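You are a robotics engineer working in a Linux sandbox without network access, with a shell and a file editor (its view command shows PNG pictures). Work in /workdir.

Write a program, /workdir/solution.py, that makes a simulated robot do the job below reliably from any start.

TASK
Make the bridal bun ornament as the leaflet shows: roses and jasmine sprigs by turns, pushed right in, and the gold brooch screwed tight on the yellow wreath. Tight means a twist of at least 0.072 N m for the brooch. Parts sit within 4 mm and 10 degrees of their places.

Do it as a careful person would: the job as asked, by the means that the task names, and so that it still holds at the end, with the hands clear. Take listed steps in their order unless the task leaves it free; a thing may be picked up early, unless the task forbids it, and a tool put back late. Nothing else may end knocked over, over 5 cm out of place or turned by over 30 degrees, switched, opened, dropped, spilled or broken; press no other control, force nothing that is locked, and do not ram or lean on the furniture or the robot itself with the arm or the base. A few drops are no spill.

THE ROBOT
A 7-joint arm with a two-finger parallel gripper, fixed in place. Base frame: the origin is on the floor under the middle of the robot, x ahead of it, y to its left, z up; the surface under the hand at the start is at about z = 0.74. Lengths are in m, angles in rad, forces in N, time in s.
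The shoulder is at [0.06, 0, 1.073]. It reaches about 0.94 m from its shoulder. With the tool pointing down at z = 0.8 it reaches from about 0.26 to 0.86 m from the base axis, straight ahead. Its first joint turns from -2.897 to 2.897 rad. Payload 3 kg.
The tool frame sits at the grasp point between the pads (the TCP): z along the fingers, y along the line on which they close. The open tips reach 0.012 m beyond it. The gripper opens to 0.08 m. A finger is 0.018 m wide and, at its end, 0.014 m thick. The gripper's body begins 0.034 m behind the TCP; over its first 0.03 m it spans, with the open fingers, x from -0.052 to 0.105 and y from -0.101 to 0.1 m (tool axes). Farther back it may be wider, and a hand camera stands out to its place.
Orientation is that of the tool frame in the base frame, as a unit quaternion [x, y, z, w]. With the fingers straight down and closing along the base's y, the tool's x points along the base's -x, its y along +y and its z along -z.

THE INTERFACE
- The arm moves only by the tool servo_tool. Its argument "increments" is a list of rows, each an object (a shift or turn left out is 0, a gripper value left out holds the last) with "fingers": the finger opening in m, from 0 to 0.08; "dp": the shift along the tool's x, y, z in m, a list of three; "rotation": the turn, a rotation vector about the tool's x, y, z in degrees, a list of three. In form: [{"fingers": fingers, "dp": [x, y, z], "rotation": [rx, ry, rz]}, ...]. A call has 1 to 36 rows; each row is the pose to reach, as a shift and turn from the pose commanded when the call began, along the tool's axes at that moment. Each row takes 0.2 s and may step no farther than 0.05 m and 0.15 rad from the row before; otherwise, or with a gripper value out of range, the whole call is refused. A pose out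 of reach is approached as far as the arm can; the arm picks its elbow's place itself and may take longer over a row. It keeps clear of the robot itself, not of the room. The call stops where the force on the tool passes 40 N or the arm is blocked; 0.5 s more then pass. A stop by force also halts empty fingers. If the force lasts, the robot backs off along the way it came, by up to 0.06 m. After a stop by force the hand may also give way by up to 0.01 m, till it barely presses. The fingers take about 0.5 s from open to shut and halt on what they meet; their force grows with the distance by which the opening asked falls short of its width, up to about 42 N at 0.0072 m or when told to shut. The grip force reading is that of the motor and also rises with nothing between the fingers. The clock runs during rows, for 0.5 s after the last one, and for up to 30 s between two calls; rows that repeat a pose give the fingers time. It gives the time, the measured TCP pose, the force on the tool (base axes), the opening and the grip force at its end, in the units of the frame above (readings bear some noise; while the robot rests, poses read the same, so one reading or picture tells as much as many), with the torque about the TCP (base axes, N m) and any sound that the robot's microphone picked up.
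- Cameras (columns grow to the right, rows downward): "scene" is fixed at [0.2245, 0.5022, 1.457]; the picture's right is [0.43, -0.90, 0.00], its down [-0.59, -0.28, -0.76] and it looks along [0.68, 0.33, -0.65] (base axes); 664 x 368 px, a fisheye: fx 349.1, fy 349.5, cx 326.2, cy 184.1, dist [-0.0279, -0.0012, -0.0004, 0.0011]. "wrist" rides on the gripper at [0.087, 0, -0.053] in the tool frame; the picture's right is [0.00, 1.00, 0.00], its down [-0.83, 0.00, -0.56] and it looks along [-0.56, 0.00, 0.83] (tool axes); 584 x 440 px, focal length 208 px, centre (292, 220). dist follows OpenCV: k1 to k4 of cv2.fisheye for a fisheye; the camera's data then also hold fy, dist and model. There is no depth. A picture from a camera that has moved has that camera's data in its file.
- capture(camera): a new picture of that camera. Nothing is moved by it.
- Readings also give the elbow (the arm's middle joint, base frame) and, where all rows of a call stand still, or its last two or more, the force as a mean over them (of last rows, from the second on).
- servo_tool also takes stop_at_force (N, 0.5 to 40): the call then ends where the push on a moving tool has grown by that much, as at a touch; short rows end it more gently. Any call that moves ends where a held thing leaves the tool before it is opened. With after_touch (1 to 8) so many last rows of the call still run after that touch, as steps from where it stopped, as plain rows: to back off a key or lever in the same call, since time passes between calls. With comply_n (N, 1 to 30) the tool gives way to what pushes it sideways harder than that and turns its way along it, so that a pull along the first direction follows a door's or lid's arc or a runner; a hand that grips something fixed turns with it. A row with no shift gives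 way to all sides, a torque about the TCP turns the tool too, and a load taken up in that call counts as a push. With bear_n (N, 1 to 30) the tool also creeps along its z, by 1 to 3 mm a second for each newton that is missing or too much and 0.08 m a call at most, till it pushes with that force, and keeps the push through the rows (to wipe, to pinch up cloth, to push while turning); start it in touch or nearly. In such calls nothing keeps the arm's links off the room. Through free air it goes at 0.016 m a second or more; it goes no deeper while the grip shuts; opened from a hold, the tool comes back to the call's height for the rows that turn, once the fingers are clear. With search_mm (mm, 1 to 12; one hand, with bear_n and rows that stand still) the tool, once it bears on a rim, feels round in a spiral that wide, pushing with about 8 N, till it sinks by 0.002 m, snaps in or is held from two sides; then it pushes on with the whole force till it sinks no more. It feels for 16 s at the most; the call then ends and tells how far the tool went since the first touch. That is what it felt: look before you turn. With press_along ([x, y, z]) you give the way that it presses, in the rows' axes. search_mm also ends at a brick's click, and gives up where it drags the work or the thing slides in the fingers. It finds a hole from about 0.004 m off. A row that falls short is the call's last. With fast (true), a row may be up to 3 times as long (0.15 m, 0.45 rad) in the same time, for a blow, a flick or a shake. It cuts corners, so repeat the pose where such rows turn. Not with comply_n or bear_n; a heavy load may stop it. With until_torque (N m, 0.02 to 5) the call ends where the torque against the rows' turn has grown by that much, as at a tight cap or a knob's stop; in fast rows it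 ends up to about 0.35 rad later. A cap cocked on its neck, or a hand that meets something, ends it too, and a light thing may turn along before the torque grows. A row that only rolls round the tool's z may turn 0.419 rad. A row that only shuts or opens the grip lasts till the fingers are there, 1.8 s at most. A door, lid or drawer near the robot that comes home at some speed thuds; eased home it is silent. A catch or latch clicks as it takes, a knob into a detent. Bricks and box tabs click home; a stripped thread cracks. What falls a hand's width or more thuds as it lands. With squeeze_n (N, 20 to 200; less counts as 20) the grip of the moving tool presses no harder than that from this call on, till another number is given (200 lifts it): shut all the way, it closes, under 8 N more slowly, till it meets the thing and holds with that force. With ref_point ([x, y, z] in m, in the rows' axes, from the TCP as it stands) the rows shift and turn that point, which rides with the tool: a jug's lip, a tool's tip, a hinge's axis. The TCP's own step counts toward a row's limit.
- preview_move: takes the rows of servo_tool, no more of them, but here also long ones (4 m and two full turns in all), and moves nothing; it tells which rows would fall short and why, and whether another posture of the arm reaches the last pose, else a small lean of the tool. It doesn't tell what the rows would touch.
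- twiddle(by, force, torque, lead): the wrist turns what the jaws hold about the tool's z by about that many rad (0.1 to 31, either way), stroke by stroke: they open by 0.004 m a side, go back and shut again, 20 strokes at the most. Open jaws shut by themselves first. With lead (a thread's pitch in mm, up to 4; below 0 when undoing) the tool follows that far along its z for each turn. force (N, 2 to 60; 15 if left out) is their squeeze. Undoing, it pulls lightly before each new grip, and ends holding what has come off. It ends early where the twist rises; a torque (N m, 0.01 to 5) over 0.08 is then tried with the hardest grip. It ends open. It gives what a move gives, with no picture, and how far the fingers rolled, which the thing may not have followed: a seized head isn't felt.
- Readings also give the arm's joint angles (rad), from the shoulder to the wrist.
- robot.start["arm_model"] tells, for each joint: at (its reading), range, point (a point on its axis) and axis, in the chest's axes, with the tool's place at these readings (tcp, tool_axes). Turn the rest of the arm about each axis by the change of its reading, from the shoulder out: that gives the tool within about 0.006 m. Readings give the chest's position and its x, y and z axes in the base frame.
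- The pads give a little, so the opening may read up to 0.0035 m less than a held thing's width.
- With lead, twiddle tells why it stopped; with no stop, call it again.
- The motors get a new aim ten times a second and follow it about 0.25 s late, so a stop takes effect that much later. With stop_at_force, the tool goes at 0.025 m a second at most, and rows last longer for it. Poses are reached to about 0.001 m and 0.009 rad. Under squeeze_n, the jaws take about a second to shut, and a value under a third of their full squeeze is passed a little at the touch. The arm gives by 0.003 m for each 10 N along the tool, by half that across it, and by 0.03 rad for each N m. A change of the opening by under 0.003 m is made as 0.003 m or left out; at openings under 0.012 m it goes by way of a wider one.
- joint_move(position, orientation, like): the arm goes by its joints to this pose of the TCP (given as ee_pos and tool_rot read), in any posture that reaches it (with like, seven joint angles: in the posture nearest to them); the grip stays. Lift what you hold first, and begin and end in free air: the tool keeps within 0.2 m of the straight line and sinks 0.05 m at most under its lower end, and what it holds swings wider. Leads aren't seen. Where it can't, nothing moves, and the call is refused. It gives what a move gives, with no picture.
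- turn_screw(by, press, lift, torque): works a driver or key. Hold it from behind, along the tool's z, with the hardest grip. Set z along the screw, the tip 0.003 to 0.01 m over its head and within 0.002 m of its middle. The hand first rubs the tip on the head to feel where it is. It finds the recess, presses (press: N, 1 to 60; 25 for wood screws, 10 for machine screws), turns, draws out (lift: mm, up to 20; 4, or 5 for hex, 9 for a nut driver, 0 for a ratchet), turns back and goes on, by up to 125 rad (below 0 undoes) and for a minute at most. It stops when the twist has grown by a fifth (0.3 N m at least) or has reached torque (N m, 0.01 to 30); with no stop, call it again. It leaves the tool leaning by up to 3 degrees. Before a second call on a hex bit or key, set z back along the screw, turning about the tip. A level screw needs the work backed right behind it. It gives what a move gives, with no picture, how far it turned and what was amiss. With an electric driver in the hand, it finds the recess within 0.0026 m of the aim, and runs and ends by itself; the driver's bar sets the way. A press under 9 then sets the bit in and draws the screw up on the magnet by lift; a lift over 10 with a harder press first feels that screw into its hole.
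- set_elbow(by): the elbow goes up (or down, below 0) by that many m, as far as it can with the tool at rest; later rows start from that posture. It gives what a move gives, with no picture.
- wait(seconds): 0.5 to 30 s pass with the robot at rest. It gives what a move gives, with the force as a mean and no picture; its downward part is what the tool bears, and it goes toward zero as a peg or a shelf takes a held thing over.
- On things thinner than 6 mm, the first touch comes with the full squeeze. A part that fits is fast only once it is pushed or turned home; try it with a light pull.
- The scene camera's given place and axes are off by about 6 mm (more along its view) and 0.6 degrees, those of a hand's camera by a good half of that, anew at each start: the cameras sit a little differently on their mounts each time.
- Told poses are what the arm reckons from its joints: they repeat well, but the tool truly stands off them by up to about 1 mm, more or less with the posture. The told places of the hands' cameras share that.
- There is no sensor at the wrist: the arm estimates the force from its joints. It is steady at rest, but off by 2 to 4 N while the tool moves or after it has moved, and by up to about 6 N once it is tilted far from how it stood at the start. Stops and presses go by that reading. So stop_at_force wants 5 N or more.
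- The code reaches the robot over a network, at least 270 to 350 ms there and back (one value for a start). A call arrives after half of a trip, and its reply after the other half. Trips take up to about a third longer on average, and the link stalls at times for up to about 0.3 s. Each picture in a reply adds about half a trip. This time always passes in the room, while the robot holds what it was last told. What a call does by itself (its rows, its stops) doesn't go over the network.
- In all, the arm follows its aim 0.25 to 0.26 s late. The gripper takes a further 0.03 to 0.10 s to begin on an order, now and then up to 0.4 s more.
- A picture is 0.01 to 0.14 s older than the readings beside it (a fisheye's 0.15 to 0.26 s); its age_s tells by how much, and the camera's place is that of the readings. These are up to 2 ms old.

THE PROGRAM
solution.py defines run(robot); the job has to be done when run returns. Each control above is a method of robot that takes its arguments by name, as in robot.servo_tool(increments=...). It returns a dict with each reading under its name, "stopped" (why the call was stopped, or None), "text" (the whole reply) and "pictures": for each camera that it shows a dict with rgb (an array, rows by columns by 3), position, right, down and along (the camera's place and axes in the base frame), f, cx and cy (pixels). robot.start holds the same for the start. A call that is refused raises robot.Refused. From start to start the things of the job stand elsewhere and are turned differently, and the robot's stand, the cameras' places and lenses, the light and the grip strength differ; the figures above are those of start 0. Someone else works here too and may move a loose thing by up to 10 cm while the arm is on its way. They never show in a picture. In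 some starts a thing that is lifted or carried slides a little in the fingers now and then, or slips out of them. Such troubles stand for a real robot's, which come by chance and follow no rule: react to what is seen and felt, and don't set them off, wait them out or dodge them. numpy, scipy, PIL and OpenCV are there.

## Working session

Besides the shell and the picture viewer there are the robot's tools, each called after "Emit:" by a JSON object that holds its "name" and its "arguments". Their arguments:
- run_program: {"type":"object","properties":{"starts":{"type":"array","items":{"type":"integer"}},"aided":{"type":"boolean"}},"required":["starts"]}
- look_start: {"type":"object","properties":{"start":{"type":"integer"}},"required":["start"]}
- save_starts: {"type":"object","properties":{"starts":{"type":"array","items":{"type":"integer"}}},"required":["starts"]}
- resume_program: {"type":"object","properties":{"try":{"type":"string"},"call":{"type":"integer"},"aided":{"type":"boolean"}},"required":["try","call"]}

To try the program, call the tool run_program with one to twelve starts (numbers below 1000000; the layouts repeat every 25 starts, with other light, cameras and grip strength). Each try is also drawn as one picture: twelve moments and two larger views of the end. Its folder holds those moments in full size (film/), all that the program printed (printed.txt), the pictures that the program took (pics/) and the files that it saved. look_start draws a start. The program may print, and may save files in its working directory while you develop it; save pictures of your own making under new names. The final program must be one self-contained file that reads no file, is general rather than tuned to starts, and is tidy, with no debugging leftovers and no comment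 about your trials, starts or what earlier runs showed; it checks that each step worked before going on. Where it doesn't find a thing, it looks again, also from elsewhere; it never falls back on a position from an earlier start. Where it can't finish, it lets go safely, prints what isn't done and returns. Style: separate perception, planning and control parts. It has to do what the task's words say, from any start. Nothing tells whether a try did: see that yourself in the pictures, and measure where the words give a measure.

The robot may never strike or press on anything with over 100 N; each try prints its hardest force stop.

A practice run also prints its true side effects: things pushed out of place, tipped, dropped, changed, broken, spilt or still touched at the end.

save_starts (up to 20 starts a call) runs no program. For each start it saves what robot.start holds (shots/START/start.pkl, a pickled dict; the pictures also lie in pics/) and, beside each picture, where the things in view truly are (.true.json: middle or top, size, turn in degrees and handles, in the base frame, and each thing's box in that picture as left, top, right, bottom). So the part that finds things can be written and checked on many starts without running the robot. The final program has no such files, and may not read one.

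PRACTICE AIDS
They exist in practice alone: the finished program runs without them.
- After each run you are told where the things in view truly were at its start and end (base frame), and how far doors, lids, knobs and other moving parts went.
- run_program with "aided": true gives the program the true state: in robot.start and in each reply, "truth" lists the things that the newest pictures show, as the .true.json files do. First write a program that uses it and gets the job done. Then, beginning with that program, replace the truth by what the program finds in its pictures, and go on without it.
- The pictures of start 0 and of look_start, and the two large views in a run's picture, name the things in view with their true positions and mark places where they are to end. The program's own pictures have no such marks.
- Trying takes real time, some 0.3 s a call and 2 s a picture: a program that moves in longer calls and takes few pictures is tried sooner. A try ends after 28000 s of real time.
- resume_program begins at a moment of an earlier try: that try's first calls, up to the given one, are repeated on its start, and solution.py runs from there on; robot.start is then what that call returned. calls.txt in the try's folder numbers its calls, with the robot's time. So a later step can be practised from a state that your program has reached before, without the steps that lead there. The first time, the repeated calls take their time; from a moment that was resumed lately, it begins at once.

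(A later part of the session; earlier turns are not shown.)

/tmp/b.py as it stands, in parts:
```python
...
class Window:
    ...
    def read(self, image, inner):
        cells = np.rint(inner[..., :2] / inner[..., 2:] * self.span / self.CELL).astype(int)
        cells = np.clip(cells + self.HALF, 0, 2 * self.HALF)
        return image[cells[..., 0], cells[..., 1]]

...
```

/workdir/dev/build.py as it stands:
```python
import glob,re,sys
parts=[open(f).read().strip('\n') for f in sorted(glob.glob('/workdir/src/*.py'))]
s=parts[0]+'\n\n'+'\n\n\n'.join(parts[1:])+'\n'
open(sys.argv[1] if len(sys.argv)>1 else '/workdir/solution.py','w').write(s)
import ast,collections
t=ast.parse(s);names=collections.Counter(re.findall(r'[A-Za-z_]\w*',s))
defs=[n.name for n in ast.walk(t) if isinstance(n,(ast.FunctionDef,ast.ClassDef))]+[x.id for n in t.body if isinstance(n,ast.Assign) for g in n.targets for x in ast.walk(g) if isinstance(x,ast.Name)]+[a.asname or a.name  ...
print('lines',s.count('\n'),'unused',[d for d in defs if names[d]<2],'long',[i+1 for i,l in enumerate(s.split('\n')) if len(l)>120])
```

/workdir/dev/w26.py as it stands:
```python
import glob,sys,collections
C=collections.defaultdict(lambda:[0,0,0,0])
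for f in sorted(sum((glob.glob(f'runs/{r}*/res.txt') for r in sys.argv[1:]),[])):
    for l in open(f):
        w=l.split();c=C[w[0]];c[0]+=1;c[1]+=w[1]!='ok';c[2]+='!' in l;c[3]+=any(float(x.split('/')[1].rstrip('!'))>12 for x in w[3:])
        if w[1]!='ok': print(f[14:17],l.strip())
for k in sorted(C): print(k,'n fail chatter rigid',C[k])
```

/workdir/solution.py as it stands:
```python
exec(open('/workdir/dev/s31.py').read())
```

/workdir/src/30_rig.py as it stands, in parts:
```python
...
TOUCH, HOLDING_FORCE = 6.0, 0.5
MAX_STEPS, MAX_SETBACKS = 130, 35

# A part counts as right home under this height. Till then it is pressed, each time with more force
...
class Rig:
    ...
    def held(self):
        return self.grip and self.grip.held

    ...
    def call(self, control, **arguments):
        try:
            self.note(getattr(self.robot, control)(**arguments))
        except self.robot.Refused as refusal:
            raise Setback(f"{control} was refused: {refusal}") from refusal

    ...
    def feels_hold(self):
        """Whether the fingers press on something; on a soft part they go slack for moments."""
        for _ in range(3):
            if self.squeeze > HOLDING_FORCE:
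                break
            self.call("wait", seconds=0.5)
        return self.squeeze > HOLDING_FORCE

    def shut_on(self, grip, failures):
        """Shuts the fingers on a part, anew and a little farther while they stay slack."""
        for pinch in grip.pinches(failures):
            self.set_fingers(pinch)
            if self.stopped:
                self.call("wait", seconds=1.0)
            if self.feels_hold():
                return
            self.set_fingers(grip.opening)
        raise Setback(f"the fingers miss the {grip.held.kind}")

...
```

Emit:
{"name": "run_program", "arguments": {"starts": [154,157,158,140], "aided": true}}

```text
start 154: the program ran to its end; ended at 1084 s after 641 calls; force stops 0; side effects: none; picture: runs/074_start154/film.png
truly, at the start (base frame, m): rose pin middle [0.579, 0.29, 0.765], turned -174.0 degrees; jasmine sprig middle [0.523, 0.411, 0.765], turned 149.0 degrees; rose pin middle [0.359, 0.483, 0.765], turned -105.0 degrees; jasmine sprig middle [0.425, 0.694, 0.765], turned 156.0 degrees; rose pin middle [0.155, 0.803, 0.764], turned 176.0 degrees; jasmine sprig middle [0.364, 0.782, 0.757], turned 154.0 degrees; rose pin middle [0.688, 0.386, 0.765], turned -138.0 degrees; jasmine sprig middle [0.544, 0.366, 0.765], turned -118.0 degrees; rose pin middle [0.419, 0.347, 0.749], turned 2.0 degrees; jasmine sprig middle [0.441, 0.311, 0.766], turned 112.0 degrees; crown wreath middle [0.248, 0.739, 0.768], turned -45.0 degrees; brooch middle [0.634, 0.354, 0.771], turned 135.0 degrees
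truly, at the end (base frame, m): rose pin middle [0.578, 0.291, 0.765], turned -174.0 degrees; jasmine sprig middle [0.522, 0.412, 0.765], turned 149.0 degrees; rose pin middle [0.358, 0.484, 0.765], turned -105.0 degrees; jasmine sprig middle [0.423, 0.695, 0.765], turned 156.0 degrees; rose pin middle [0.155, 0.803, 0.764], turned 176.0 degrees; jasmine sprig middle [0.362, 0.783, 0.757], turned 154.0 degrees; rose pin middle [0.687, 0.387, 0.765], turned -138.0 degrees; jasmine sprig middle [0.543, 0.367, 0.765], turned -118.0 degrees; rose pin middle [0.419, 0.347, 0.749], turned 2.0 degrees; jasmine sprig middle [0.441, 0.311, 0.766], turned 112.0 degrees; crown wreath middle [0.246, 0.74, 0.768], turned -50.0 degrees; brooch middle [0.633, 0.354, 0.771], turned 135.0 degrees; bun pad middle [0.449, 0.552, 0.793], turned -45.0 degrees; bun board middle [0.441, 0.546, 0.759], turned -45.0 degrees; silk kerchief middle [0.25, 1.041, 0.765], its own corners [[0.187, 0.951, 0.804], [0.12, 1.047, 0.74], [0.376, 1.113, 0.741], [0.373, 0.989, 0.776]], 27% lying open; bun ornament leaflet middle [0.651, 0.717, 0.873], turned -47.0 degrees

start 157: the program ran to its end; ended at 1105 s after 649 calls; force stops 1, the hardest at 40 N; side effects: none; picture: runs/074_start157/film.png
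truly, at the start (base frame, m): rose pin middle [0.291, 0.429, 0.762], turned -45.0 degrees; jasmine sprig middle [0.503, 0.414, 0.78], turned -5.0 degrees; rose pin middle [0.321, 0.4, 0.764], turned 9.0 degrees; jasmine sprig middle [0.367, 0.744, 0.766], turned 76.0 degrees; rose pin middle [0.412, 0.307, 0.749], turned -109.0 degrees; jasmine sprig middle [0.32, 0.737, 0.765], turned 23.0 degrees; rose pin middle [0.699, 0.23, 0.766], turned -164.0 degrees; jasmine sprig middle [0.445, 0.34, 0.765], turned 78.0 degrees; rose pin middle [0.08, 0.735, 0.749], turned -145.0 degrees; jasmine sprig middle [0.443, 0.274, 0.752], turned 31.0 degrees; crown wreath middle [0.213, 0.704, 0.768], turned -45.0 degrees; brooch middle [0.598, 0.318, 0.771], turned 135.0 degrees
truly, at the end (base frame, m): rose pin middle [0.294, 0.428, 0.764], turned -38.0 degrees; jasmine sprig middle [0.503, 0.414, 0.78], turned -5.0 degrees; jasmine sprig middle [0.367, 0.744, 0.766], turned 76.0 degrees; jasmine sprig middle [0.322, 0.74, 0.765], turned 23.0 degrees; rose pin middle [0.699, 0.23, 0.766], turned -164.0 degrees; jasmine sprig middle [0.443, 0.346, 0.765], turned 72.0 degrees; rose pin middle [0.08, 0.735, 0.749], turned -145.0 degrees; crown wreath middle [0.213, 0.703, 0.768], turned -69.0 degrees; brooch middle [0.599, 0.318, 0.771], turned 134.0 degrees; bun pad middle [0.412, 0.519, 0.793], turned -45.0 degrees; bun board middle [0.407, 0.509, 0.759], turned -45.0 degrees; silk kerchief middle [0.215, 1.005, 0.765], its own corners [[0.152, 0.915, 0.804], [0.085, 1.011, 0.74], [0.341, 1.077, 0.741], [0.338, 0.953, 0.776]], 27% lying open; bun ornament leaflet middle [0.615, 0.716, 0.873], turned -39.0 degrees

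start 158: the program ran to its end; ended at 1136 s after 642 calls; force stops 0; side effects: none; picture: runs/074_start158/film.png
truly, at the start (base frame, m): rose pin middle [0.551, 0.302, 0.765], turned 70.0 degrees; jasmine sprig middle [0.487, 0.443, 0.765], turned 21.0 degrees; rose pin middle [0.476, 0.737, 0.753], turned 172.0 degrees; jasmine sprig middle [0.411, 0.814, 0.749], turned 111.0 degrees; rose pin middle [0.167, 0.573, 0.764], turned 112.0 degrees; jasmine sprig middle [0.285, 0.793, 0.765], turned -12.0 degrees; rose pin middle [0.279, 0.684, 0.765], turned -156.0 degrees; jasmine sprig middle [0.448, 0.345, 0.764], turned -57.0 degrees; rose pin middle [0.343, 0.674, 0.765], turned -170.0 degrees; jasmine sprig middle [0.496, 0.349, 0.761], turned -97.0 degrees; crown wreath middle [0.213, 0.774, 0.768], turned -45.0 degrees; brooch middle [0.598, 0.389, 0.771], turned 135.0 degrees
truly, at the end (base frame, m): rose pin middle [0.553, 0.304, 0.765], turned 70.0 degrees; jasmine sprig middle [0.492, 0.444, 0.765], turned 22.0 degrees; rose pin middle [0.476, 0.737, 0.753], turned 172.0 degrees; jasmine sprig middle [0.411, 0.814, 0.749], turned 111.0 degrees; rose pin middle [0.167, 0.573, 0.764], turned 112.0 degrees; jasmine sprig middle [0.29, 0.791, 0.765], turned -12.0 degrees; rose pin middle [0.284, 0.685, 0.765], turned -156.0 degrees; jasmine sprig middle [0.448, 0.345, 0.764], turned -57.0 degrees; rose pin middle [0.348, 0.674, 0.765], turned -170.0 degrees; jasmine sprig middle [0.498, 0.35, 0.761], turned -97.0 degrees; crown wreath middle [0.214, 0.774, 0.768], turned -39.0 degrees; brooch middle [0.599, 0.388, 0.771], turned 135.0 degrees; bun pad middle [0.415, 0.586, 0.793], turned -45.0 degrees; bun board middle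 [0.409, 0.579, 0.759], turned -45.0 degrees; silk kerchief middle [0.215, 1.076, 0.765], its own corners [[0.152, 0.986, 0.804], [0.085, 1.082, 0.74], [0.341, 1.148, 0.741], [0.338, 1.024, 0.776]], 27% lying open; bun ornament leaflet middle [0.595, 0.785, 0.873], turned -51.0 degrees

start 140: the program ran to its end; ended at 1043 s after 613 calls; force stops 0; side effects: none; picture: runs/074_start140/film.png
truly, at the start (base frame, m): rose pin middle [0.453, 0.336, 0.766], turned 121.0 degrees; jasmine sprig middle [0.528, 0.563, 0.765], turned 112.0 degrees; rose pin middle [0.136, 0.755, 0.765], turned 55.0 degrees; jasmine sprig middle [0.377, 0.771, 0.765], turned -110.0 degrees; rose pin middle [0.284, 0.466, 0.753], turned -142.0 degrees; jasmine sprig middle [0.326, 0.834, 0.756], turned 68.0 degrees; rose pin middle [0.405, 0.459, 0.765], turned -103.0 degrees; jasmine sprig middle [0.45, 0.431, 0.78], turned -125.0 degrees; rose pin middle [0.28, 0.443, 0.764], turned -124.0 degrees; jasmine sprig middle [0.491, 0.37, 0.765], turned 127.0 degrees; crown wreath middle [0.213, 0.774, 0.768], turned -45.0 degrees; brooch middle [0.598, 0.389, 0.771], turned 135.0 degrees
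truly, at the end (base frame, m): jasmine sprig middle [0.528, 0.563, 0.765], turned 111.0 degrees; rose pin middle [0.137, 0.754, 0.765], turned 55.0 degrees; jasmine sprig middle [0.378, 0.771, 0.765], turned -110.0 degrees; jasmine sprig middle [0.329, 0.835, 0.756], turned 74.0 degrees; crown wreath middle [0.214, 0.774, 0.768], turned -44.0 degrees; brooch middle [0.599, 0.388, 0.771], turned 135.0 degrees; bun pad middle [0.415, 0.586, 0.793], turned -45.0 degrees; bun board middle [0.408, 0.579, 0.759], turned -45.0 degrees; silk kerchief middle [0.215, 1.076, 0.765], its own corners [[0.152, 0.986, 0.804], [0.085, 1.082, 0.74], [0.341, 1.148, 0.741], [0.338, 1.024, 0.776]], 27% lying open; bun ornament leaflet middle [0.595, 0.781, 0.873], turned -48.0 degrees
```

```bash
cd /workdir; python dev/w26.py 074; cat runs/074*/res.txt | awk '{n=gsub(/ w/," w"); c[n]++} END{for(k in c)print k,c[k]}' | sort -n; cat runs/074*/res.txt | awk '{n=gsub(/ w/," w"); if(n>3 && $2=="ok")print}' | head -20
```

```text
140 G   FAIL a-20d4 s45.1/5.8 w46.9/1.5 w46.6/1.3 t46.9/8.1! t45.7/0.1 f45.7/0.1
140 I FAIL a-20d4 s43.9/4.1! w47.3/3.8 w46.5/1.9 w46.5/1.6 t45.7/0.1 f45.7/0.1
140 G FAIL a-20d4 s44.1/3.7! w42.4/14.6 w45.7/6.2 w45.4/7.1 t45.7/0.0 f45.7/0.1
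154 G  FAIL a-30d4 s48.1/3.5 w46.2/2.1 w46.2/2.0 t45.1/0.0! t45.1/0.1 f45.1/0.0
154 I  FAIL a-20d4 s41.0/10.0! w47.0/2.6 w46.7/2.5 t46.2/0.1 f46.2/0.1
157 I  FAIL a-20d4 s44.0/3.2! w41.2/12.9 w41.2/13.7 t45.9/0.0! t45.9/0.1 f45.9/0.1
G n fail chatter rigid [163, 3, 103, 39]
I n fail chatter rigid [110, 3, 88, 14]
1 38
2 157
3 50
4 18
5 9
6 1
G ok a-20d4 s44.1/4.0! w55.9/0.0 w45.4/4.5 w45.0/3.2 w44.9/2.4 t44.9/2.0 f44.9/2.0
G ok a-20d4 s44.2/3.7! w46.2/2.3 w46.5/7.1 w46.8/3.9 w46.5/2.1 w46.4/2.3 t46.4/2.4 f46.4/2.4
G   ok a-20d4 s45.4/6.8 w47.5/9.8 w42.8/15.8 w46.0/3.2 w45.7/2.5 t45.7/2.7! t45.7/2.1 f45.7/2.1
G ok a-20d4 s45.7/6.4 w46.6/8.2 w49.0/14.8 w46.0/0.1 w41.4/12.2 w46.6/1.9 w46.6/1.5 t46.6/2.0 f46.6/2.0
G   ok a-20d4 s43.3/4.5! w45.4/7.4 w46.8/3.8 w46.4/1.7 w46.4/2.3 t46.4/1.5 f46.4/1.5
G ok a-20d4 s46.0/7.7 w47.3/8.0 w44.1/3.7 w45.7/0.6 w46.5/1.9 w46.5/2.2 t46.5/1.9 f46.5/1.9
I ok a-20d4 s44.6/3.6! w48.1/8.6 w43.2/14.0 w46.7/2.0 w46.7/1.8 t46.7/1.9 f46.7/1.9
I  ok a-20d4 s45.4/18.8 w47.5/7.7 w46.2/1.8 w47.0/2.4 w46.7/1.9 t46.7/1.8 f46.7/1.8
I ok a-20d4 s45.4/1.5! w47.5/2.1 w46.7/3.2 w46.2/2.9 w45.9/1.9 t45.9/2.1 f45.9/2.1
G ok a-20d4 s47.0/6.9 w46.4/0.1 w43.5/13.3 w45.6/0.4 w46.4/2.2 w46.4/1.3 t46.4/2.1 f46.4/2.1
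I ok a-20d4 s45.6/18.8 w47.0/1.9 w46.2/6.9 w45.9/0.9 w46.4/1.4 w46.4/2.0 t46.4/1.3 f46.4/1.3
G ok a-20d4 s45.6/8.0 w47.4/1.4 w47.4/5.1 w55.5/26.7 w55.5/27.5 t55.5/26.7 f55.5/26.7
G  ok a-20d4 s45.6/6.4 w47.1/6.8 w48.4/6.2 w54.6/26.7 w54.9/27.2 t54.9/27.1 f54.9/27.1
I  ok a-20d4 s44.3/2.5! w46.8/6.5 w47.4/0.5 w45.0/2.5 w45.0/1.9 t45.0/2.8 f45.0/2.8
G   ok a-20d4 s44.0/2.9! w45.3/5.7 w46.5/2.0! w46.2/1.5 w46.2/1.7 t46.2/2.2 f46.2/2.2
G   ok a-20d4 s45.6/5.9 w44.3/2.8 w46.2/4.5 w45.6/3.3 w45.6/3.0 t45.6/2.7! t45.3/1.2 f45.3/1.2
G  ok a-20d4 s44.3/2.8! w47.1/8.3 w43.7/3.4 w51.8/21.5 w54.9/27.9 w54.9/27.4 t54.9/27.3 f54.9/27.3
G   ok a-20d4 s45.3/5.4 w47.4/1.4 w46.2/3.5 w55.2/27.5 w55.2/26.7 t55.2/27.3 f55.2/27.3
G  ok a-20d4 s44.4/4.0! w45.3/6.9 w47.1/4.4 w46.2/2.1 w46.2/2.9 t46.2/2.0 f46.2/2.0
G ok a-20d4 s43.7/4.8! w46.0/7.5 w48.3/3.6 w44.2/3.3 w46.7/2.5 w46.7/2.2 t46.7/1.8 f46.7/1.8
```

```bash
cd /workdir; cat > dev/w27.py <<'E'
import glob,re,sys,collections
C=collections.Counter()
for f in sorted(sum((glob.glob(f'runs/{r}*/dbg.txt') for r in sys.argv[1:]),[])):
    L=open(f).read().split('\n')
    for i,l in enumerate(L):
        if 'TAKE rose' in l or 'TAKE jasm' in l:
            s=[];res='?'
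            for m in L[i+1:i+60]:
                k=re.search(r'\d (\w+) w([\d.]+)/([\d.]+)',m)
                if k and k[1]=='let_go': res='ok';break
                if k and float(k[2])<31: s.append({'sight_bun':'v','bring_home':'b','fit':'g'}.get(k[1],k[1][0])+k[2]+'/'+k[3]+('!' if 'left the' in m else ''))
                if 'SETBACK' in m: res=m.split('SETBACK')[1][4:34];break
            g=re.search(r'(\[.*?\]) tilt (\d+) (\S+)',l)
            C['k' in g[3],re.sub('rose|jasmine','',res)[:15]]+=1
            if res!='ok' and s: print(f[5:8],f.split('start')[1].split('/')[0],g[2],g[3],' '.join(s[:10]),res)
print(C)
E
python dev/w27.py 065 068 071 | cut -c1-200
```

```text
065 118 91 a91k35d4 s23.5/1.9 t26.7/0.1 f26.7/0.1 f26.7/0.1 f26.7/0.1  jasmine is not in the fingers
065 118 72 a30d6 s23.8/2.5 t23.2/0.1! f23.2/0.1 f23.2/0.0 f23.2/0.1  rose is not in the fingers
065 118 91 a35d6 s22.9/2.5! s22.9/2.9 t22.9/2.0 v22.9/2.2 v22.9/2.4 g22.9/1.9 b22.9/2.1 b22.6/1.7  jasmine does not go in
065 119 72 a35d6 s22.6/0.9! s22.9/3.6 t22.6/1.5 v22.6/1.9 v22.6/1.6 g22.7/1.2 b22.6/1.8 b22.7/1.4  jasmine does not go in
065 120 90 a50d6 s23.6/1.3 t24.0/1.5 v24.2/1.6 v24.2/1.9 g23.6/0.7! g23.6/0.8  jasmine has slid in the finge
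065 121 90 a91k7d6 s23.9/2.2 t26.7/0.0 f26.7/0.0 f26.7/0.1 f26.7/0.1  jasmine is not in the fingers
065 122 0 a10d4 s22.7/4.6 t23.0/0.0! f23.0/0.2 f23.0/0.0 f23.0/0.0  jasmine is not in the fingers
065 123 71 a34k49d7 s25.8/0.1 f25.8/0.0 f25.8/0.1 f25.8/0.6 t25.6/0.2 f25.6/0.1 f25.6/0.1 f25.6/0.0  rose is not in the fingers
065 123 0 a-10d4 s21.1/2.7! s24.4/3.1 t24.4/2.7 v24.4/2.8 v24.4/2.9 g24.4/2.8 b24.4/2.4 b24.2/1.9  jasmine does not go in
065 123 90 a40d6 s24.4/2.2 t24.4/1.9 v24.4/2.2 v24.4/2.3 g24.4/2.7 b24.4/2.2 b23.7/1.2! b23.9/2.6! b23.7/1.8  jasmine does not go in
065 123 92 a35d6 s24.1/1.3 t24.2/2.3 v23.5/0.1 v23.5/0.0 g23.5/0.1 f23.5/0.0 f23.5/0.1 f23.5/0.0  jasmine has slid in the finge
065 124 89 a-90d4 s24.0/2.8 t24.0/2.3 l24.0/2.2 l23.0/0.0! f23.0/0.1 f23.0/0.1 f23.0/0.0  rose is not in the fingers
065 124 91 a35d6 s24.0/2.6 t24.0/2.6 v23.3/0.0! f23.3/0.1 f23.3/0.1 f23.3/0.0  rose is not in the fingers
065 124 90 a40d6 s24.2/1.9 t24.2/2.4 v24.2/1.9 v24.0/2.0 v24.0/1.5 g24.0/1.5 g24.0/2.0 b24.0/2.0 b24.0/1.3  jasmine does not go in
065 137 72 a35d6 s24.7/2.5 t24.7/2.6 v24.7/2.2 v24.7/2.5 v24.6/1.5 g24.6/1.9 b24.6/1.9 b24.3/2.5  jasmine does not go in
065 139 139 a-130d6 s24.4/1.8 t24.4/2.0 l23.4/0.0! f23.4/0.0 f23.4/0.2 f23.4/0.0  rose is not in the fingers
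065 139 180 a165d7 s23.8/1.3! s23.8/0.3 f23.8/0.5 f23.8/0.8 t23.8/0.4 f23.8/1.1 re is no free way
068 125 60 a35d6 s24.3/2.8 t23.6/0.0! f23.6/0.0 f23.6/0.0 f23.6/0.1 t23.6/0.0 f23.6/0.0 f23.6/0.1 f23.6/0.1  rose is not in the fingers
068 126 72 a40d6 s24.8/3.0 t23.8/2.1! t23.8/1.3 v23.8/0.5 v23.8/0.7 g23.8/0.4 f23.8/0.2 f23.8/0.8 b23.8/0.6 b23.8/1.6  rose does not go in
068 128 73 a-31k-58d11 s25.4/0.0 f25.3/0.6 t25.3/0.0 f25.3/0.1 f25.3/0.1 f25.3/0.0  rose is not in the fingers
Counter({(False, 'ok'): 325, (True, 'ok'): 60, (False, '  does not go i'): 7, (False, '  is not in the'): 6, (True, '  is not in the'): 4, (False, '  has moved'): 4, (False, '  has slid in t'): 2, (Fa
```

```bash
cd /workdir; python - <<'E'
p='src/30_rig.py';s=open(p).read()
a='''    def shut_on(self, grip, failures):
'''
b='''    def let_settle(self):
        """Waits till the fingers have stopped bouncing on a springy part."""
        readings = [(self.opening, self.squeeze)]
        for _ in range(9):
            self.call("wait", seconds=1.0)
            readings.append((self.opening, self.squeeze))
            if len(readings) > 2 and np.all(np.ptp(readings[-3:], axis=0) < STEADY_GRIP):
                return

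'''+a
assert s.count(a)==1; s=s.replace(a,b)
a='''            if self.stopped:
                self.call("wait", seconds=1.0)
            if self.feels_hold():
'''
b='''            if grip.held.kind == "wreath":
                self.let_settle()
            elif self.stopped:
                self.call("wait", seconds=1.0)
            if self.feels_hold():
'''
assert s.count(a)==1; s=s.replace(a,b)
a='''MAX_STEPS, MAX_SETBACKS = 130, 35
'''
b=a+'''
# A grip is steady once its opening (m) and its force (N) vary by less than this.
STEADY_GRIP = (0.0006, 1.5)
'''
assert s.count(a)==1; s=s.replace(a,b)
open(p,'w').write(s)
E
python dev/build.py; cp solution.py sol_v4.py
```

```text
lines 2593 unused [] long []
```

Emit:
{"name": "run_program", "arguments": {"starts": [162,163,164,165,166,167,168,169,170,171,172,173]}}

```text
start 162: the program ran to its end; ended at 1408 s after 559 calls; force stops 0; side effects: none; picture: runs/075_start162/film.png
truly, at the start (base frame, m): rose pin middle [0.316, 0.387, 0.749], turned -87.0 degrees; jasmine sprig middle [0.465, 0.311, 0.765], turned -67.0 degrees; rose pin middle [0.218, 0.768, 0.757], turned -176.0 degrees; jasmine sprig middle [0.366, 0.623, 0.765], turned -139.0 degrees; rose pin middle [0.311, 0.658, 0.765], turned 95.0 degrees; jasmine sprig middle [0.292, 0.744, 0.778], turned 163.0 degrees; rose pin middle [0.418, 0.356, 0.776], turned -44.0 degrees; jasmine sprig middle [0.354, 0.316, 0.766], turned 138.0 degrees; rose pin middle [0.2, 0.557, 0.765], turned -147.0 degrees; jasmine sprig middle [0.575, 0.38, 0.765], turned -97.0 degrees; crown wreath middle [0.213, 0.704, 0.768], turned -45.0 degrees; brooch middle [0.598, 0.318, 0.771], turned 135.0 degrees; bun pad middle [0.414, 0.516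, 0.793], turned -45.0 degrees; bun board middle [0.407, 0.509, 0.759], turned -45.0 degrees
truly, at the end (base frame, m): rose pin middle [0.447, 0.48, 0.81], turned -40.0 degrees; jasmine sprig middle [0.42, 0.469, 0.81], turned -66.0 degrees; rose pin middle [0.369, 0.523, 0.81], turned 74.0 degrees; jasmine sprig middle [0.438, 0.554, 0.81], turned -112.0 degrees; rose pin middle [0.409, 0.56, 0.81], turned -135.0 degrees; jasmine sprig middle [0.384, 0.547, 0.811], turned -151.0 degrees; rose pin middle [0.457, 0.534, 0.81], turned -130.0 degrees; jasmine sprig middle [0.46, 0.505, 0.81], turned -175.0 degrees; rose pin middle [0.393, 0.473, 0.81], turned -29.0 degrees; jasmine sprig middle [0.373, 0.494, 0.81], turned 28.0 degrees; crown wreath middle [0.415, 0.514, 0.821], turned -94.0 degrees; brooch middle [0.415, 0.514, 0.836], turned -152.0 degrees; bun pad middle [0.415, 0.514, 0.793], turned -47.0 degrees; bun board middle [0.407, 0.509, 0.759], turned -45.0 degrees; bun ornament leaflet middle [0.624, 0.709, 0.873], turned -42.0 degrees
The ornament is finished.

start 163: the program ran to its end; ended at 1389 s after 556 calls; force stops 0; side effects: none; picture: runs/075_start163/film.png
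truly, at the start (base frame, m): rose pin middle [0.694, 0.274, 0.765], turned -175.0 degrees; jasmine sprig middle [0.535, 0.306, 0.765], turned -162.0 degrees; rose pin middle [0.385, 0.66, 0.765], turned -29.0 degrees; jasmine sprig middle [0.405, 0.609, 0.765], turned -54.0 degrees; rose pin middle [0.577, 0.496, 0.757], turned 95.0 degrees; jasmine sprig middle [0.348, 0.7, 0.765], turned 62.0 degrees; rose pin middle [0.395, 0.387, 0.765], turned -174.0 degrees; jasmine sprig middle [0.416, 0.296, 0.766], turned 73.0 degrees; rose pin middle [0.336, 0.344, 0.749], turned 103.0 degrees; jasmine sprig middle [0.468, 0.208, 0.749], turned 124.0 degrees; crown wreath middle [0.248, 0.668, 0.768], turned -45.0 degrees; brooch middle [0.634, 0.283, 0.771], turned 135.0 degrees
truly, at the end (base frame, m): rose pin middle [0.425, 0.441, 0.81], turned -30.0 degrees; jasmine sprig middle [0.493, 0.471, 0.811], turned -176.0 degrees; rose pin middle [0.479, 0.446, 0.81], turned 44.0 degrees; jasmine sprig middle [0.418, 0.516, 0.81], turned -65.0 degrees; rose pin middle [0.403, 0.491, 0.81], turned 75.0 degrees; jasmine sprig middle [0.452, 0.435, 0.81], turned -101.0 degrees; rose pin middle [0.491, 0.499, 0.81], turned -132.0 degrees; jasmine sprig middle [0.406, 0.463, 0.81], turned 49.0 degrees; rose pin middle [0.445, 0.527, 0.81], turned 115.0 degrees; jasmine sprig middle [0.473, 0.52, 0.81], turned -44.0 degrees; crown wreath middle [0.449, 0.48, 0.821], turned -79.0 degrees; brooch middle [0.449, 0.481, 0.836], turned -160.0 degrees; bun pad middle [0.449, 0.481, 0.793], turned -49.0 degrees; bun board middle [0.443, 0.474, 0.759], turned -45.0 degrees; bun ornament leaflet middle [0.653, 0.683, 0.873], turned -39.0 degrees
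The ornament is finished.

start 164: the program ran to its end; ended at 2027 s after 804 calls; force stops 0; side effects: none; picture: runs/075_start164/film.png
truly, at the start (base frame, m): rose pin middle [0.293, 0.403, 0.764], turned -122.0 degrees; jasmine sprig middle [0.409, 0.497, 0.765], turned -40.0 degrees; rose pin middle [0.333, 0.447, 0.765], turned 147.0 degrees; jasmine sprig middle [0.298, 0.696, 0.765], turned -90.0 degrees; rose pin middle [0.273, 0.851, 0.766], turned 124.0 degrees; jasmine sprig middle [0.227, 0.792, 0.765], turned 139.0 degrees; rose pin middle [0.351, 0.675, 0.778], turned -162.0 degrees; jasmine sprig middle [0.382, 0.332, 0.766], turned -25.0 degrees; rose pin middle [0.146, 0.664, 0.765], turned 132.0 degrees; jasmine sprig middle [0.492, 0.437, 0.765], turned -152.0 degrees; crown wreath middle [0.142, 0.774, 0.768], turned -45.0 degrees; brooch middle [0.528, 0.389, 0.771], turned 135.0 degrees; bun pad middle [0.344, 0.587, 0.793], turned -45.0 degrees; bun board middle [0.337, 0.58, 0.759], turned -45.0 degrees
truly, at the end (base frame, m): rose pin middle [0.334, 0.632, 0.81], turned -34.0 degrees; jasmine sprig middle [0.352, 0.541, 0.81], turned -73.0 degrees; rose pin middle [0.324, 0.544, 0.81], turned -63.0 degrees; jasmine sprig middle [0.303, 0.565, 0.811], turned 36.0 degrees; rose pin middle [0.377, 0.555, 0.81], turned -58.0 degrees; jasmine sprig middle [0.389, 0.581, 0.81], turned -139.0 degrees; rose pin middle [0.297, 0.592, 0.81], turned -46.0 degrees; jasmine sprig middle [0.363, 0.628, 0.81], turned -120.0 degrees; rose pin middle [0.384, 0.609, 0.81], turned 115.0 degrees; jasmine sprig middle [0.31, 0.619, 0.811], turned 156.0 degrees; crown wreath middle [0.343, 0.587, 0.821], turned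 -135.0 degrees; brooch middle [0.343, 0.587, 0.836], turned -75.0 degrees; bun pad middle [0.343, 0.587, 0.793], turned -43.0 degrees; bun board middle [0.337, 0.58, 0.759], turned -45.0 degrees; bun ornament leaflet middle [0.515, 0.789, 0.873], turned -49.0 degrees
Trying again: the rose has moved.
Trying again: the jasmine does not go in.
Trying again: the jasmine is not where it was.
Trying again: the jasmine is not where it was.
The ornament is finished.

start 165: the program ran to its end; ended at 1393 s after 571 calls; force stops 0; side effects: none; picture: runs/075_start165/film.png
truly, at the start (base frame, m): rose pin middle [0.453, 0.336, 0.766], turned 121.0 degrees; jasmine sprig middle [0.528, 0.563, 0.765], turned 112.0 degrees; rose pin middle [0.136, 0.755, 0.765], turned 55.0 degrees; jasmine sprig middle [0.377, 0.771, 0.765], turned -110.0 degrees; rose pin middle [0.284, 0.466, 0.753], turned -142.0 degrees; jasmine sprig middle [0.326, 0.834, 0.756], turned 68.0 degrees; rose pin middle [0.405, 0.459, 0.765], turned -103.0 degrees; jasmine sprig middle [0.45, 0.431, 0.78], turned -125.0 degrees; rose pin middle [0.28, 0.443, 0.764], turned -124.0 degrees; jasmine sprig middle [0.491, 0.37, 0.765], turned 127.0 degrees; crown wreath middle [0.213, 0.774, 0.768], turned -45.0 degrees; brooch middle [0.598, 0.389, 0.771], turned 135.0 degrees; bun pad middle [0.414, 0.587, 0.793], turned -45.0 degrees; bun board middle [0.407, 0.58, 0.759], turned -45.0 degrees
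truly, at the end (base frame, m): rose pin middle [0.446, 0.549, 0.81], turned 9.0 degrees; jasmine sprig middle [0.444, 0.624, 0.811], turned 60.0 degrees; rose pin middle [0.461, 0.601, 0.81], turned 72.0 degrees; jasmine sprig middle [0.374, 0.571, 0.811], turned 57.0 degrees; rose pin middle [0.373, 0.599, 0.81], turned -169.0 degrees; jasmine sprig middle [0.419, 0.54, 0.81], turned 87.0 degrees; rose pin middle [0.391, 0.547, 0.81], turned -67.0 degrees; jasmine sprig middle [0.39, 0.622, 0.81], turned -134.0 degrees; rose pin middle [0.416, 0.632, 0.81], turned 157.0 degrees; jasmine sprig middle [0.461, 0.572, 0.81], turned 136.0 degrees; crown wreath middle [0.418, 0.586, 0.821], turned 146.0 degrees; brooch middle [0.418, 0.586, 0.836], turned -169.0 degrees; bun pad middle [0.418, 0.586, 0.793], turned -53.0 degrees; bun board middle [0.407, 0.58, 0.759], turned -45.0 degrees; bun ornament leaflet middle [0.595, 0.781, 0.873], turned -48.0 degrees
Trying again: the rose is not where it was.
Trying again: the rose is not in the fingers.
The ornament is finished.

start 166: the program ran to its end; ended at 1378 s after 559 calls; force stops 0; side effects: none; picture: runs/075_start166/film.png
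truly, at the start (base frame, m): rose pin middle [0.653, 0.412, 0.765], turned -53.0 degrees; jasmine sprig middle [0.539, 0.408, 0.765], turned 47.0 degrees; rose pin middle [0.55, 0.557, 0.749], turned -36.0 degrees; jasmine sprig middle [0.426, 0.649, 0.757], turned 50.0 degrees; rose pin middle [0.624, 0.52, 0.753], turned 27.0 degrees; jasmine sprig middle [0.419, 0.738, 0.756], turned 169.0 degrees; rose pin middle [0.247, 0.535, 0.765], turned -21.0 degrees; jasmine sprig middle [0.491, 0.267, 0.757], turned -130.0 degrees; rose pin middle [0.234, 0.574, 0.765], turned 136.0 degrees; jasmine sprig middle [0.547, 0.256, 0.765], turned -66.0 degrees; crown wreath middle [0.248, 0.668, 0.768], turned -45.0 degrees; brooch middle [0.634, 0.283, 0.771], turned 135.0 degrees; bun pad middle [0.45, 0.481, 0.793], turned -45.0 degrees; bun board middle [0.443, 0.474, 0.759], turned -45.0 degrees
truly, at the end (base frame, m): rose pin middle [0.438, 0.526, 0.81], turned -130.0 degrees; jasmine sprig middle [0.466, 0.522, 0.81], turned 16.0 degrees; rose pin middle [0.428, 0.438, 0.81], turned -135.0 degrees; jasmine sprig middle [0.455, 0.435, 0.811], turned 30.0 degrees; rose pin middle [0.481, 0.449, 0.81], turned 19.0 degrees; jasmine sprig middle [0.407, 0.458, 0.811], turned -156.0 degrees; rose pin middle [0.401, 0.485, 0.81], turned 153.0 degrees; jasmine sprig middle [0.492, 0.475, 0.811], turned -78.0 degrees; rose pin middle [0.487, 0.503, 0.81], turned 146.0 degrees; jasmine sprig middle [0.413, 0.512, 0.81], turned -81.0 degrees; crown wreath middle [0.447, 0.481, 0.821], turned -72.0 degrees; brooch middle [0.447, 0.48, 0.836], turned 176.0 degrees; bun pad middle [0.447, 0.48, 0.793], turned -42.0 degrees; bun board middle [0.443, 0.474, 0.759], turned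 -45.0 degrees; bun ornament leaflet middle [0.624, 0.677, 0.873], turned -47.0 degrees
Trying again: the jasmine is not where it was.
The ornament is finished.

start 167: the program ran to its end; ended at 1373 s after 566 calls; force stops 0; side effects: none; picture: runs/075_start167/film.png
truly, at the start (base frame, m): rose pin middle [0.562, 0.488, 0.765], turned -132.0 degrees; jasmine sprig middle [0.345, 0.494, 0.765], turned -82.0 degrees; rose pin middle [0.17, 0.635, 0.778], turned 15.0 degrees; jasmine sprig middle [0.259, 0.764, 0.78], turned 75.0 degrees; rose pin middle [0.113, 0.724, 0.776], turned 1.0 degrees; jasmine sprig middle [0.202, 0.816, 0.765], turned -93.0 degrees; rose pin middle [0.441, 0.406, 0.765], turned 99.0 degrees; jasmine sprig middle [0.293, 0.466, 0.765], turned -178.0 degrees; rose pin middle [-0.033, 0.828, 0.766], turned 32.0 degrees; jasmine sprig middle [0.373, 0.437, 0.765], turned -112.0 degrees; crown wreath middle [0.107, 0.81, 0.768], turned -45.0 degrees; brooch middle [0.492, 0.424, 0.771], turned 135.0 degrees
truly, at the end (base frame, m): rose pin middle [0.281, 0.583, 0.81], turned -2.0 degrees; jasmine sprig middle [0.308, 0.575, 0.81], turned -70.0 degrees; rose pin middle [0.335, 0.585, 0.81], turned 75.0 degrees; jasmine sprig middle [0.279, 0.658, 0.81], turned 28.0 degrees; rose pin middle [0.306, 0.668, 0.81], turned 119.0 degrees; jasmine sprig middle [0.351, 0.608, 0.811], turned -155.0 degrees; rose pin middle [0.351, 0.637, 0.81], turned 71.0 degrees; jasmine sprig middle [0.334, 0.659, 0.81], turned -133.0 degrees; rose pin middle [0.263, 0.635, 0.81], turned -134.0 degrees; jasmine sprig middle [0.264, 0.607, 0.811], turned 26.0 degrees; crown wreath middle [0.307, 0.622, 0.821], turned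 143.0 degrees; brooch middle [0.307, 0.621, 0.836], turned -135.0 degrees; bun pad middle [0.307, 0.621, 0.793], turned -53.0 degrees; bun board middle [0.301, 0.615, 0.759], turned -45.0 degrees; bun ornament leaflet middle [0.485, 0.794, 0.873], turned -38.0 degrees
The ornament is finished.

start 168: the program ran to its end; ended at 1237 s after 520 calls; force stops 0; side effects: none; picture: runs/075_start168/film.png
truly, at the start (base frame, m): rose pin middle [0.338, 0.384, 0.766], turned 141.0 degrees; jasmine sprig middle [0.467, 0.449, 0.78], turned -5.0 degrees; rose pin middle [0.239, 0.812, 0.765], turned -79.0 degrees; jasmine sprig middle [0.404, 0.668, 0.757], turned 78.0 degrees; rose pin middle [0.324, 0.441, 0.765], turned 58.0 degrees; jasmine sprig middle [0.347, 0.706, 0.765], turned -155.0 degrees; rose pin middle [0.276, 0.46, 0.756], turned -113.0 degrees; jasmine sprig middle [0.39, 0.42, 0.765], turned 124.0 degrees; rose pin middle [0.131, 0.809, 0.766], turned -165.0 degrees; jasmine sprig middle [0.499, 0.33, 0.765], turned 87.0 degrees; crown wreath middle [0.177, 0.739, 0.768], turned -45.0 degrees; brooch middle [0.563, 0.354, 0.771], turned 135.0 degrees; bun pad middle [0.379, 0.552, 0.793], turned -45.0 degrees; bun board middle [0.372, 0.544, 0.759], turned -45.0 degrees
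truly, at the end (base frame, m): rose pin middle [0.404, 0.513, 0.81], turned 71.0 degrees; jasmine sprig middle [0.354, 0.591, 0.811], turned -161.0 degrees; rose pin middle [0.381, 0.599, 0.81], turned -118.0 degrees; jasmine sprig middle [0.422, 0.536, 0.81], turned -69.0 degrees; rose pin middle [0.35, 0.516, 0.81], turned -109.0 degrees; jasmine sprig middle [0.334, 0.541, 0.811], turned 22.0 degrees; rose pin middle [0.336, 0.569, 0.81], turned 30.0 degrees; jasmine sprig middle [0.408, 0.588, 0.81], turned 37.0 degrees; rose pin middle [0.424, 0.564, 0.81], turned -138.0 degrees; jasmine sprig middle [0.376, 0.506, 0.81], turned -71.0 degrees; crown wreath middle [0.379, 0.552, 0.821], turned -55.0 degrees; brooch middle [0.379, 0.552, 0.836], turned -85.0 degrees; bun pad middle [0.379, 0.552, 0.793], turned -57.0 degrees; bun board middle [0.372, 0.545, 0.759], turned -45.0 degrees; bun ornament leaflet middle [0.578, 0.752, 0.873], turned -43.0 degrees
The ornament is finished.

start 169: the program ran to its end; ended at 1283 s after 533 calls; force stops 0; side effects: none; picture: runs/075_start169/film.png
truly, at the start (base frame, m): rose pin middle [0.544, 0.527, 0.765], turned -5.0 degrees; jasmine sprig middle [0.432, 0.484, 0.78], turned -5.0 degrees; rose pin middle [0.178, 0.706, 0.765], turned 67.0 degrees; jasmine sprig middle [0.265, 0.732, 0.765], turned -168.0 degrees; rose pin middle [0.109, 0.548, 0.753], turned 70.0 degrees; jasmine sprig middle [0.246, 0.786, 0.765], turned -140.0 degrees; rose pin middle [0.238, 0.646, 0.765], turned 31.0 degrees; jasmine sprig middle [0.268, 0.399, 0.766], turned 38.0 degrees; rose pin middle [0.247, 0.495, 0.764], turned -161.0 degrees; jasmine sprig middle [0.387, 0.288, 0.749], turned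 8.0 degrees; crown wreath middle [0.142, 0.774, 0.768], turned -45.0 degrees; brooch middle [0.528, 0.389, 0.771], turned 135.0 degrees; bun pad middle [0.344, 0.587, 0.793], turned -45.0 degrees; bun board middle [0.337, 0.58, 0.759], turned -45.0 degrees
truly, at the end (base frame, m): rose pin middle [0.385, 0.607, 0.81], turned 85.0 degrees; jasmine sprig middle [0.311, 0.618, 0.81], turned -25.0 degrees; rose pin middle [0.336, 0.632, 0.81], turned 158.0 degrees; jasmine sprig middle [0.365, 0.627, 0.811], turned -111.0 degrees; rose pin middle [0.323, 0.544, 0.81], turned -27.0 degrees; jasmine sprig middle [0.303, 0.565, 0.81], turned 33.0 degrees; rose pin middle [0.298, 0.593, 0.81], turned -95.0 degrees; jasmine sprig middle [0.351, 0.54, 0.81], turned 20.0 degrees; rose pin middle [0.377, 0.553, 0.81], turned -59.0 degrees; jasmine sprig middle [0.389, 0.578, 0.81], turned 41.0 degrees; crown wreath middle [0.343, 0.585, 0.821], turned -134.0 degrees; brooch middle [0.344, 0.586, 0.836], turned -144.0 degrees; bun pad middle [0.344, 0.586, 0.793], turned -45.0 degrees; bun board middle [0.337, 0.58, 0.759], turned -45.0 degrees; bun ornament leaflet middle [0.54, 0.759, 0.873], turned -42.0 degrees
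The ornament is finished.

start 170: the program ran to its end; ended at 1370 s after 559 calls; force stops 0; side effects: none; picture: runs/075_start170/film.png
truly, at the start (base frame, m): rose pin middle [0.719, 0.508, 0.753], turned -133.0 degrees; jasmine sprig middle [0.542, 0.466, 0.765], turned -135.0 degrees; rose pin middle [0.543, 0.681, 0.763], turned -3.0 degrees; jasmine sprig middle [0.385, 0.677, 0.765], turned 46.0 degrees; rose pin middle [0.561, 0.505, 0.765], turned -50.0 degrees; jasmine sprig middle [0.346, 0.779, 0.765], turned 12.0 degrees; rose pin middle [0.376, 0.471, 0.765], turned -138.0 degrees; jasmine sprig middle [0.452, 0.337, 0.766], turned -90.0 degrees; rose pin middle [0.233, 0.597, 0.765], turned 177.0 degrees; jasmine sprig middle [0.516, 0.33, 0.765], turned 150.0 degrees; crown wreath middle [0.248, 0.739, 0.768], turned -45.0 degrees; brooch middle [0.634, 0.354, 0.771], turned 135.0 degrees
truly, at the end (base frame, m): rose pin middle [0.489, 0.571, 0.81], turned -63.0 degrees; jasmine sprig middle [0.407, 0.528, 0.811], turned 11.0 degrees; rose pin middle [0.481, 0.517, 0.81], turned 108.0 degrees; jasmine sprig middle [0.455, 0.504, 0.811], turned -54.0 degrees; rose pin middle [0.44, 0.595, 0.81], turned -94.0 degrees; jasmine sprig middle [0.493, 0.542, 0.81], turned 155.0 degrees; rose pin middle [0.427, 0.507, 0.81], turned -58.0 degrees; jasmine sprig middle [0.415, 0.581, 0.81], turned 4.0 degrees; rose pin middle [0.402, 0.556, 0.81], turned -66.0 degrees; jasmine sprig middle [0.468, 0.59, 0.81], turned 88.0 degrees; crown wreath middle [0.448, 0.549, 0.821], turned 160.0 degrees; brooch middle [0.448, 0.549, 0.836], turned -90.0 degrees; bun pad middle [0.448, 0.549, 0.793], turned -44.0 degrees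; bun board middle [0.443, 0.545, 0.759], turned -45.0 degrees; bun ornament leaflet middle [0.624, 0.766, 0.873], turned -45.0 degrees
The ornament is finished.

start 171: the program ran to its end; ended at 1562 s after 624 calls; force stops 0; side effects: none; picture: runs/075_start171/film.png
truly, at the start (base frame, m): rose pin middle [0.661, 0.348, 0.765], turned -71.0 degrees; jasmine sprig middle [0.503, 0.371, 0.765], turned 139.0 degrees; rose pin middle [0.294, 0.476, 0.765], turned 130.0 degrees; jasmine sprig middle [0.39, 0.753, 0.764], turned -29.0 degrees; rose pin middle [0.293, 0.417, 0.764], turned -55.0 degrees; jasmine sprig middle [0.364, 0.773, 0.752], turned -132.0 degrees; rose pin middle [0.557, 0.501, 0.765], turned 115.0 degrees; jasmine sprig middle [0.379, 0.329, 0.766], turned 132.0 degrees; rose pin middle [0.115, 0.611, 0.764], turned 173.0 degrees; jasmine sprig middle [0.558, 0.345, 0.765], turned -9.0 degrees; crown wreath middle [0.213, 0.704, 0.768], turned -45.0 degrees; brooch middle [0.598, 0.318, 0.771], turned 135.0 degrees; bun pad middle [0.414, 0.516, 0.793], turned -45.0 degrees; bun board middle [0.407, 0.509, 0.759], turned -45.0 degrees
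truly, at the end (base frame, m): rose pin middle [0.394, 0.471, 0.81], turned -26.0 degrees; jasmine sprig middle [0.435, 0.554, 0.811], turned 50.0 degrees; rose pin middle [0.455, 0.535, 0.81], turned 79.0 degrees; jasmine sprig middle [0.373, 0.492, 0.81], turned -2.0 degrees; rose pin middle [0.447, 0.48, 0.81], turned 50.0 degrees; jasmine sprig middle [0.459, 0.506, 0.811], turned -56.0 degrees; rose pin middle [0.368, 0.52, 0.81], turned -35.0 degrees; jasmine sprig middle [0.382, 0.545, 0.811], turned -28.0 degrees; rose pin middle [0.406, 0.559, 0.81], turned 10.0 degrees; jasmine sprig middle [0.421, 0.467, 0.81], turned -91.0 degrees; crown wreath middle [0.414, 0.514, 0.821], turned -90.0 degrees; brooch middle [0.414, 0.513, 0.836], turned -136.0 degrees; bun pad middle [0.414, 0.513, 0.793], turned -44.0 degrees; bun board middle [0.407, 0.509, 0.759], turned -45.0 degrees; bun ornament leaflet middle [0.622, 0.696, 0.873], turned -43.0 degrees
Trying again: the jasmine is not in the fingers.
The ornament is finished.

start 172: the program ran to its end; ended at 1363 s after 570 calls; force stops 0; side effects: none; picture: runs/075_start172/film.png
truly, at the start (base frame, m): rose pin middle [0.504, 0.44, 0.765], turned -16.0 degrees; jasmine sprig middle [0.563, 0.479, 0.78], turned 52.0 degrees; rose pin middle [0.417, 0.744, 0.765], turned -59.0 degrees; jasmine sprig middle [0.453, 0.698, 0.765], turned 34.0 degrees; rose pin middle [0.322, 0.576, 0.757], turned -35.0 degrees; jasmine sprig middle [0.378, 0.78, 0.765], turned 29.0 degrees; rose pin middle [0.733, 0.405, 0.765], turned 33.0 degrees; jasmine sprig middle [0.44, 0.404, 0.766], turned 71.0 degrees; rose pin middle [0.26, 0.68, 0.765], turned 132.0 degrees; jasmine sprig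 middle [0.591, 0.41, 0.78], turned -45.0 degrees; crown wreath middle [0.284, 0.774, 0.768], turned -45.0 degrees; brooch middle [0.669, 0.389, 0.771], turned 135.0 degrees
truly, at the end (base frame, m): rose pin middle [0.477, 0.636, 0.81], turned 158.0 degrees; jasmine sprig middle [0.53, 0.582, 0.81], turned -26.0 degrees; rose pin middle [0.516, 0.557, 0.81], turned 82.0 degrees; jasmine sprig middle [0.506, 0.631, 0.811], turned 118.0 degrees; rose pin middle [0.525, 0.61, 0.81], turned -32.0 degrees; jasmine sprig middle [0.442, 0.57, 0.811], turned -137.0 degrees; rose pin middle [0.463, 0.548, 0.81], turned -104.0 degrees; jasmine sprig middle [0.452, 0.623, 0.811], turned -151.0 degrees; rose pin middle [0.438, 0.597, 0.81], turned -104.0 degrees; jasmine sprig middle [0.49, 0.544, 0.811], turned -58.0 degrees; crown wreath middle [0.484, 0.589, 0.821], turned -133.0 degrees; brooch middle [0.484, 0.59, 0.836], turned -102.0 degrees; bun pad middle [0.484, 0.59, 0.793], turned -45.0 degrees; bun board middle [0.478, 0.58, 0.759], turned -45.0 degrees; bun ornament leaflet middle [0.68, 0.754, 0.873], turned -50.0 degrees
Trying again: the jasmine does not go in.
Trying again: the jasmine is not where it was.
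The ornament is finished.

start 173: the program ran to its end; ended at 403 s after 187 calls; force stops 0; side effects: none; picture: runs/075_start173/film.png
truly, at the start (base frame, m): rose pin middle [0.302, 0.494, 0.765], turned -43.0 degrees; jasmine sprig middle [0.432, 0.484, 0.78], turned -5.0 degrees; rose pin middle [0.221, 0.573, 0.765], turned -143.0 degrees; jasmine sprig middle [0.296, 0.765, 0.765], turned -176.0 degrees; rose pin middle [0.254, 0.512, 0.765], turned 149.0 degrees; jasmine sprig middle [0.236, 0.779, 0.765], turned -134.0 degrees; rose pin middle [0.615, 0.453, 0.765], turned -51.0 degrees; jasmine sprig middle [0.34, 0.351, 0.764], turned -89.0 degrees; rose pin middle [0.334, 0.722, 0.761], turned -153.0 degrees; jasmine sprig middle [0.425, 0.376, 0.765], turned 151.0 degrees; crown wreath middle [0.142, 0.774, 0.768], turned -45.0 degrees; brooch middle [0.528, 0.389, 0.771], turned 135.0 degrees
truly, at the end (base frame, m): rose pin middle [0.337, 0.633, 0.81], turned -139.0 degrees; jasmine sprig middle [0.432, 0.484, 0.78], turned -5.0 degrees; rose pin middle [0.298, 0.594, 0.81], turned -61.0 degrees; jasmine sprig middle [0.296, 0.765, 0.765], turned -176.0 degrees; rose pin middle [0.385, 0.608, 0.81], turned 142.0 degrees; jasmine sprig middle [0.236, 0.779, 0.765], turned -134.0 degrees; rose pin middle [0.615, 0.453, 0.765], turned -51.0 degrees; jasmine sprig middle [0.34, 0.351, 0.764], turned -89.0 degrees; rose pin middle [0.323, 0.546, 0.81], turned -59.0 degrees; jasmine sprig middle [0.425, 0.376, 0.765], turned 151.0 degrees; crown wreath middle [0.142, 0.774, 0.768], turned -45.0 degrees; brooch middle [0.528, 0.389, 0.771], turned 135.0 degrees; bun pad middle [0.344, 0.587, 0.793], turned -45.0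 degrees; bun board middle [0.337, 0.58, 0.759], turned -45.0 degrees; bun ornament leaflet middle [0.532, 0.753, 0.873], turned -45.0 degrees
Trying again: there is no free way.
Trying again: there is no free way.
Trying again: there is no free way.
Trying again: there is no free way.
Trying again: there is no free way.
Trying again: there is no free way.
Trying again: there is no free way.
Trying again: there is no free way.
Trying again: there is no free way.
Trying again: there is no free way.
Trying again: there is no free way.
Trying again: there is no free way.
Trying again: there is no free way.
Trying again: there is no free way.
Trying again: there is no free way.
Trying again: there is no free way.
Trying again: there is no free way.
Trying again: there is no free way.
Trying again: there is no free way.
Trying again: there is no free way.
Trying again: there is no free way.
Trying again: there is no free way.
Trying again: there is no free way.
Trying again: there is no free way.
Trying again: there is no free way.
Trying again: there is no free way.
Trying again: there is no free way.
Trying again: there is no free way.
Trying again: there is no free way.
Trying again: there is no free way.
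Trying again: there is no free way.
Trying again: there is no free way.
Trying again: there is no free way.
Trying again: there is no free way.
Trying again: there is no free way.
Trying again: there is no free way.
Not done: 1 x rose not fitted, 5 x jasmine not fitted, 1 x wreath not fitted, 1 x brooch not fitted.
```

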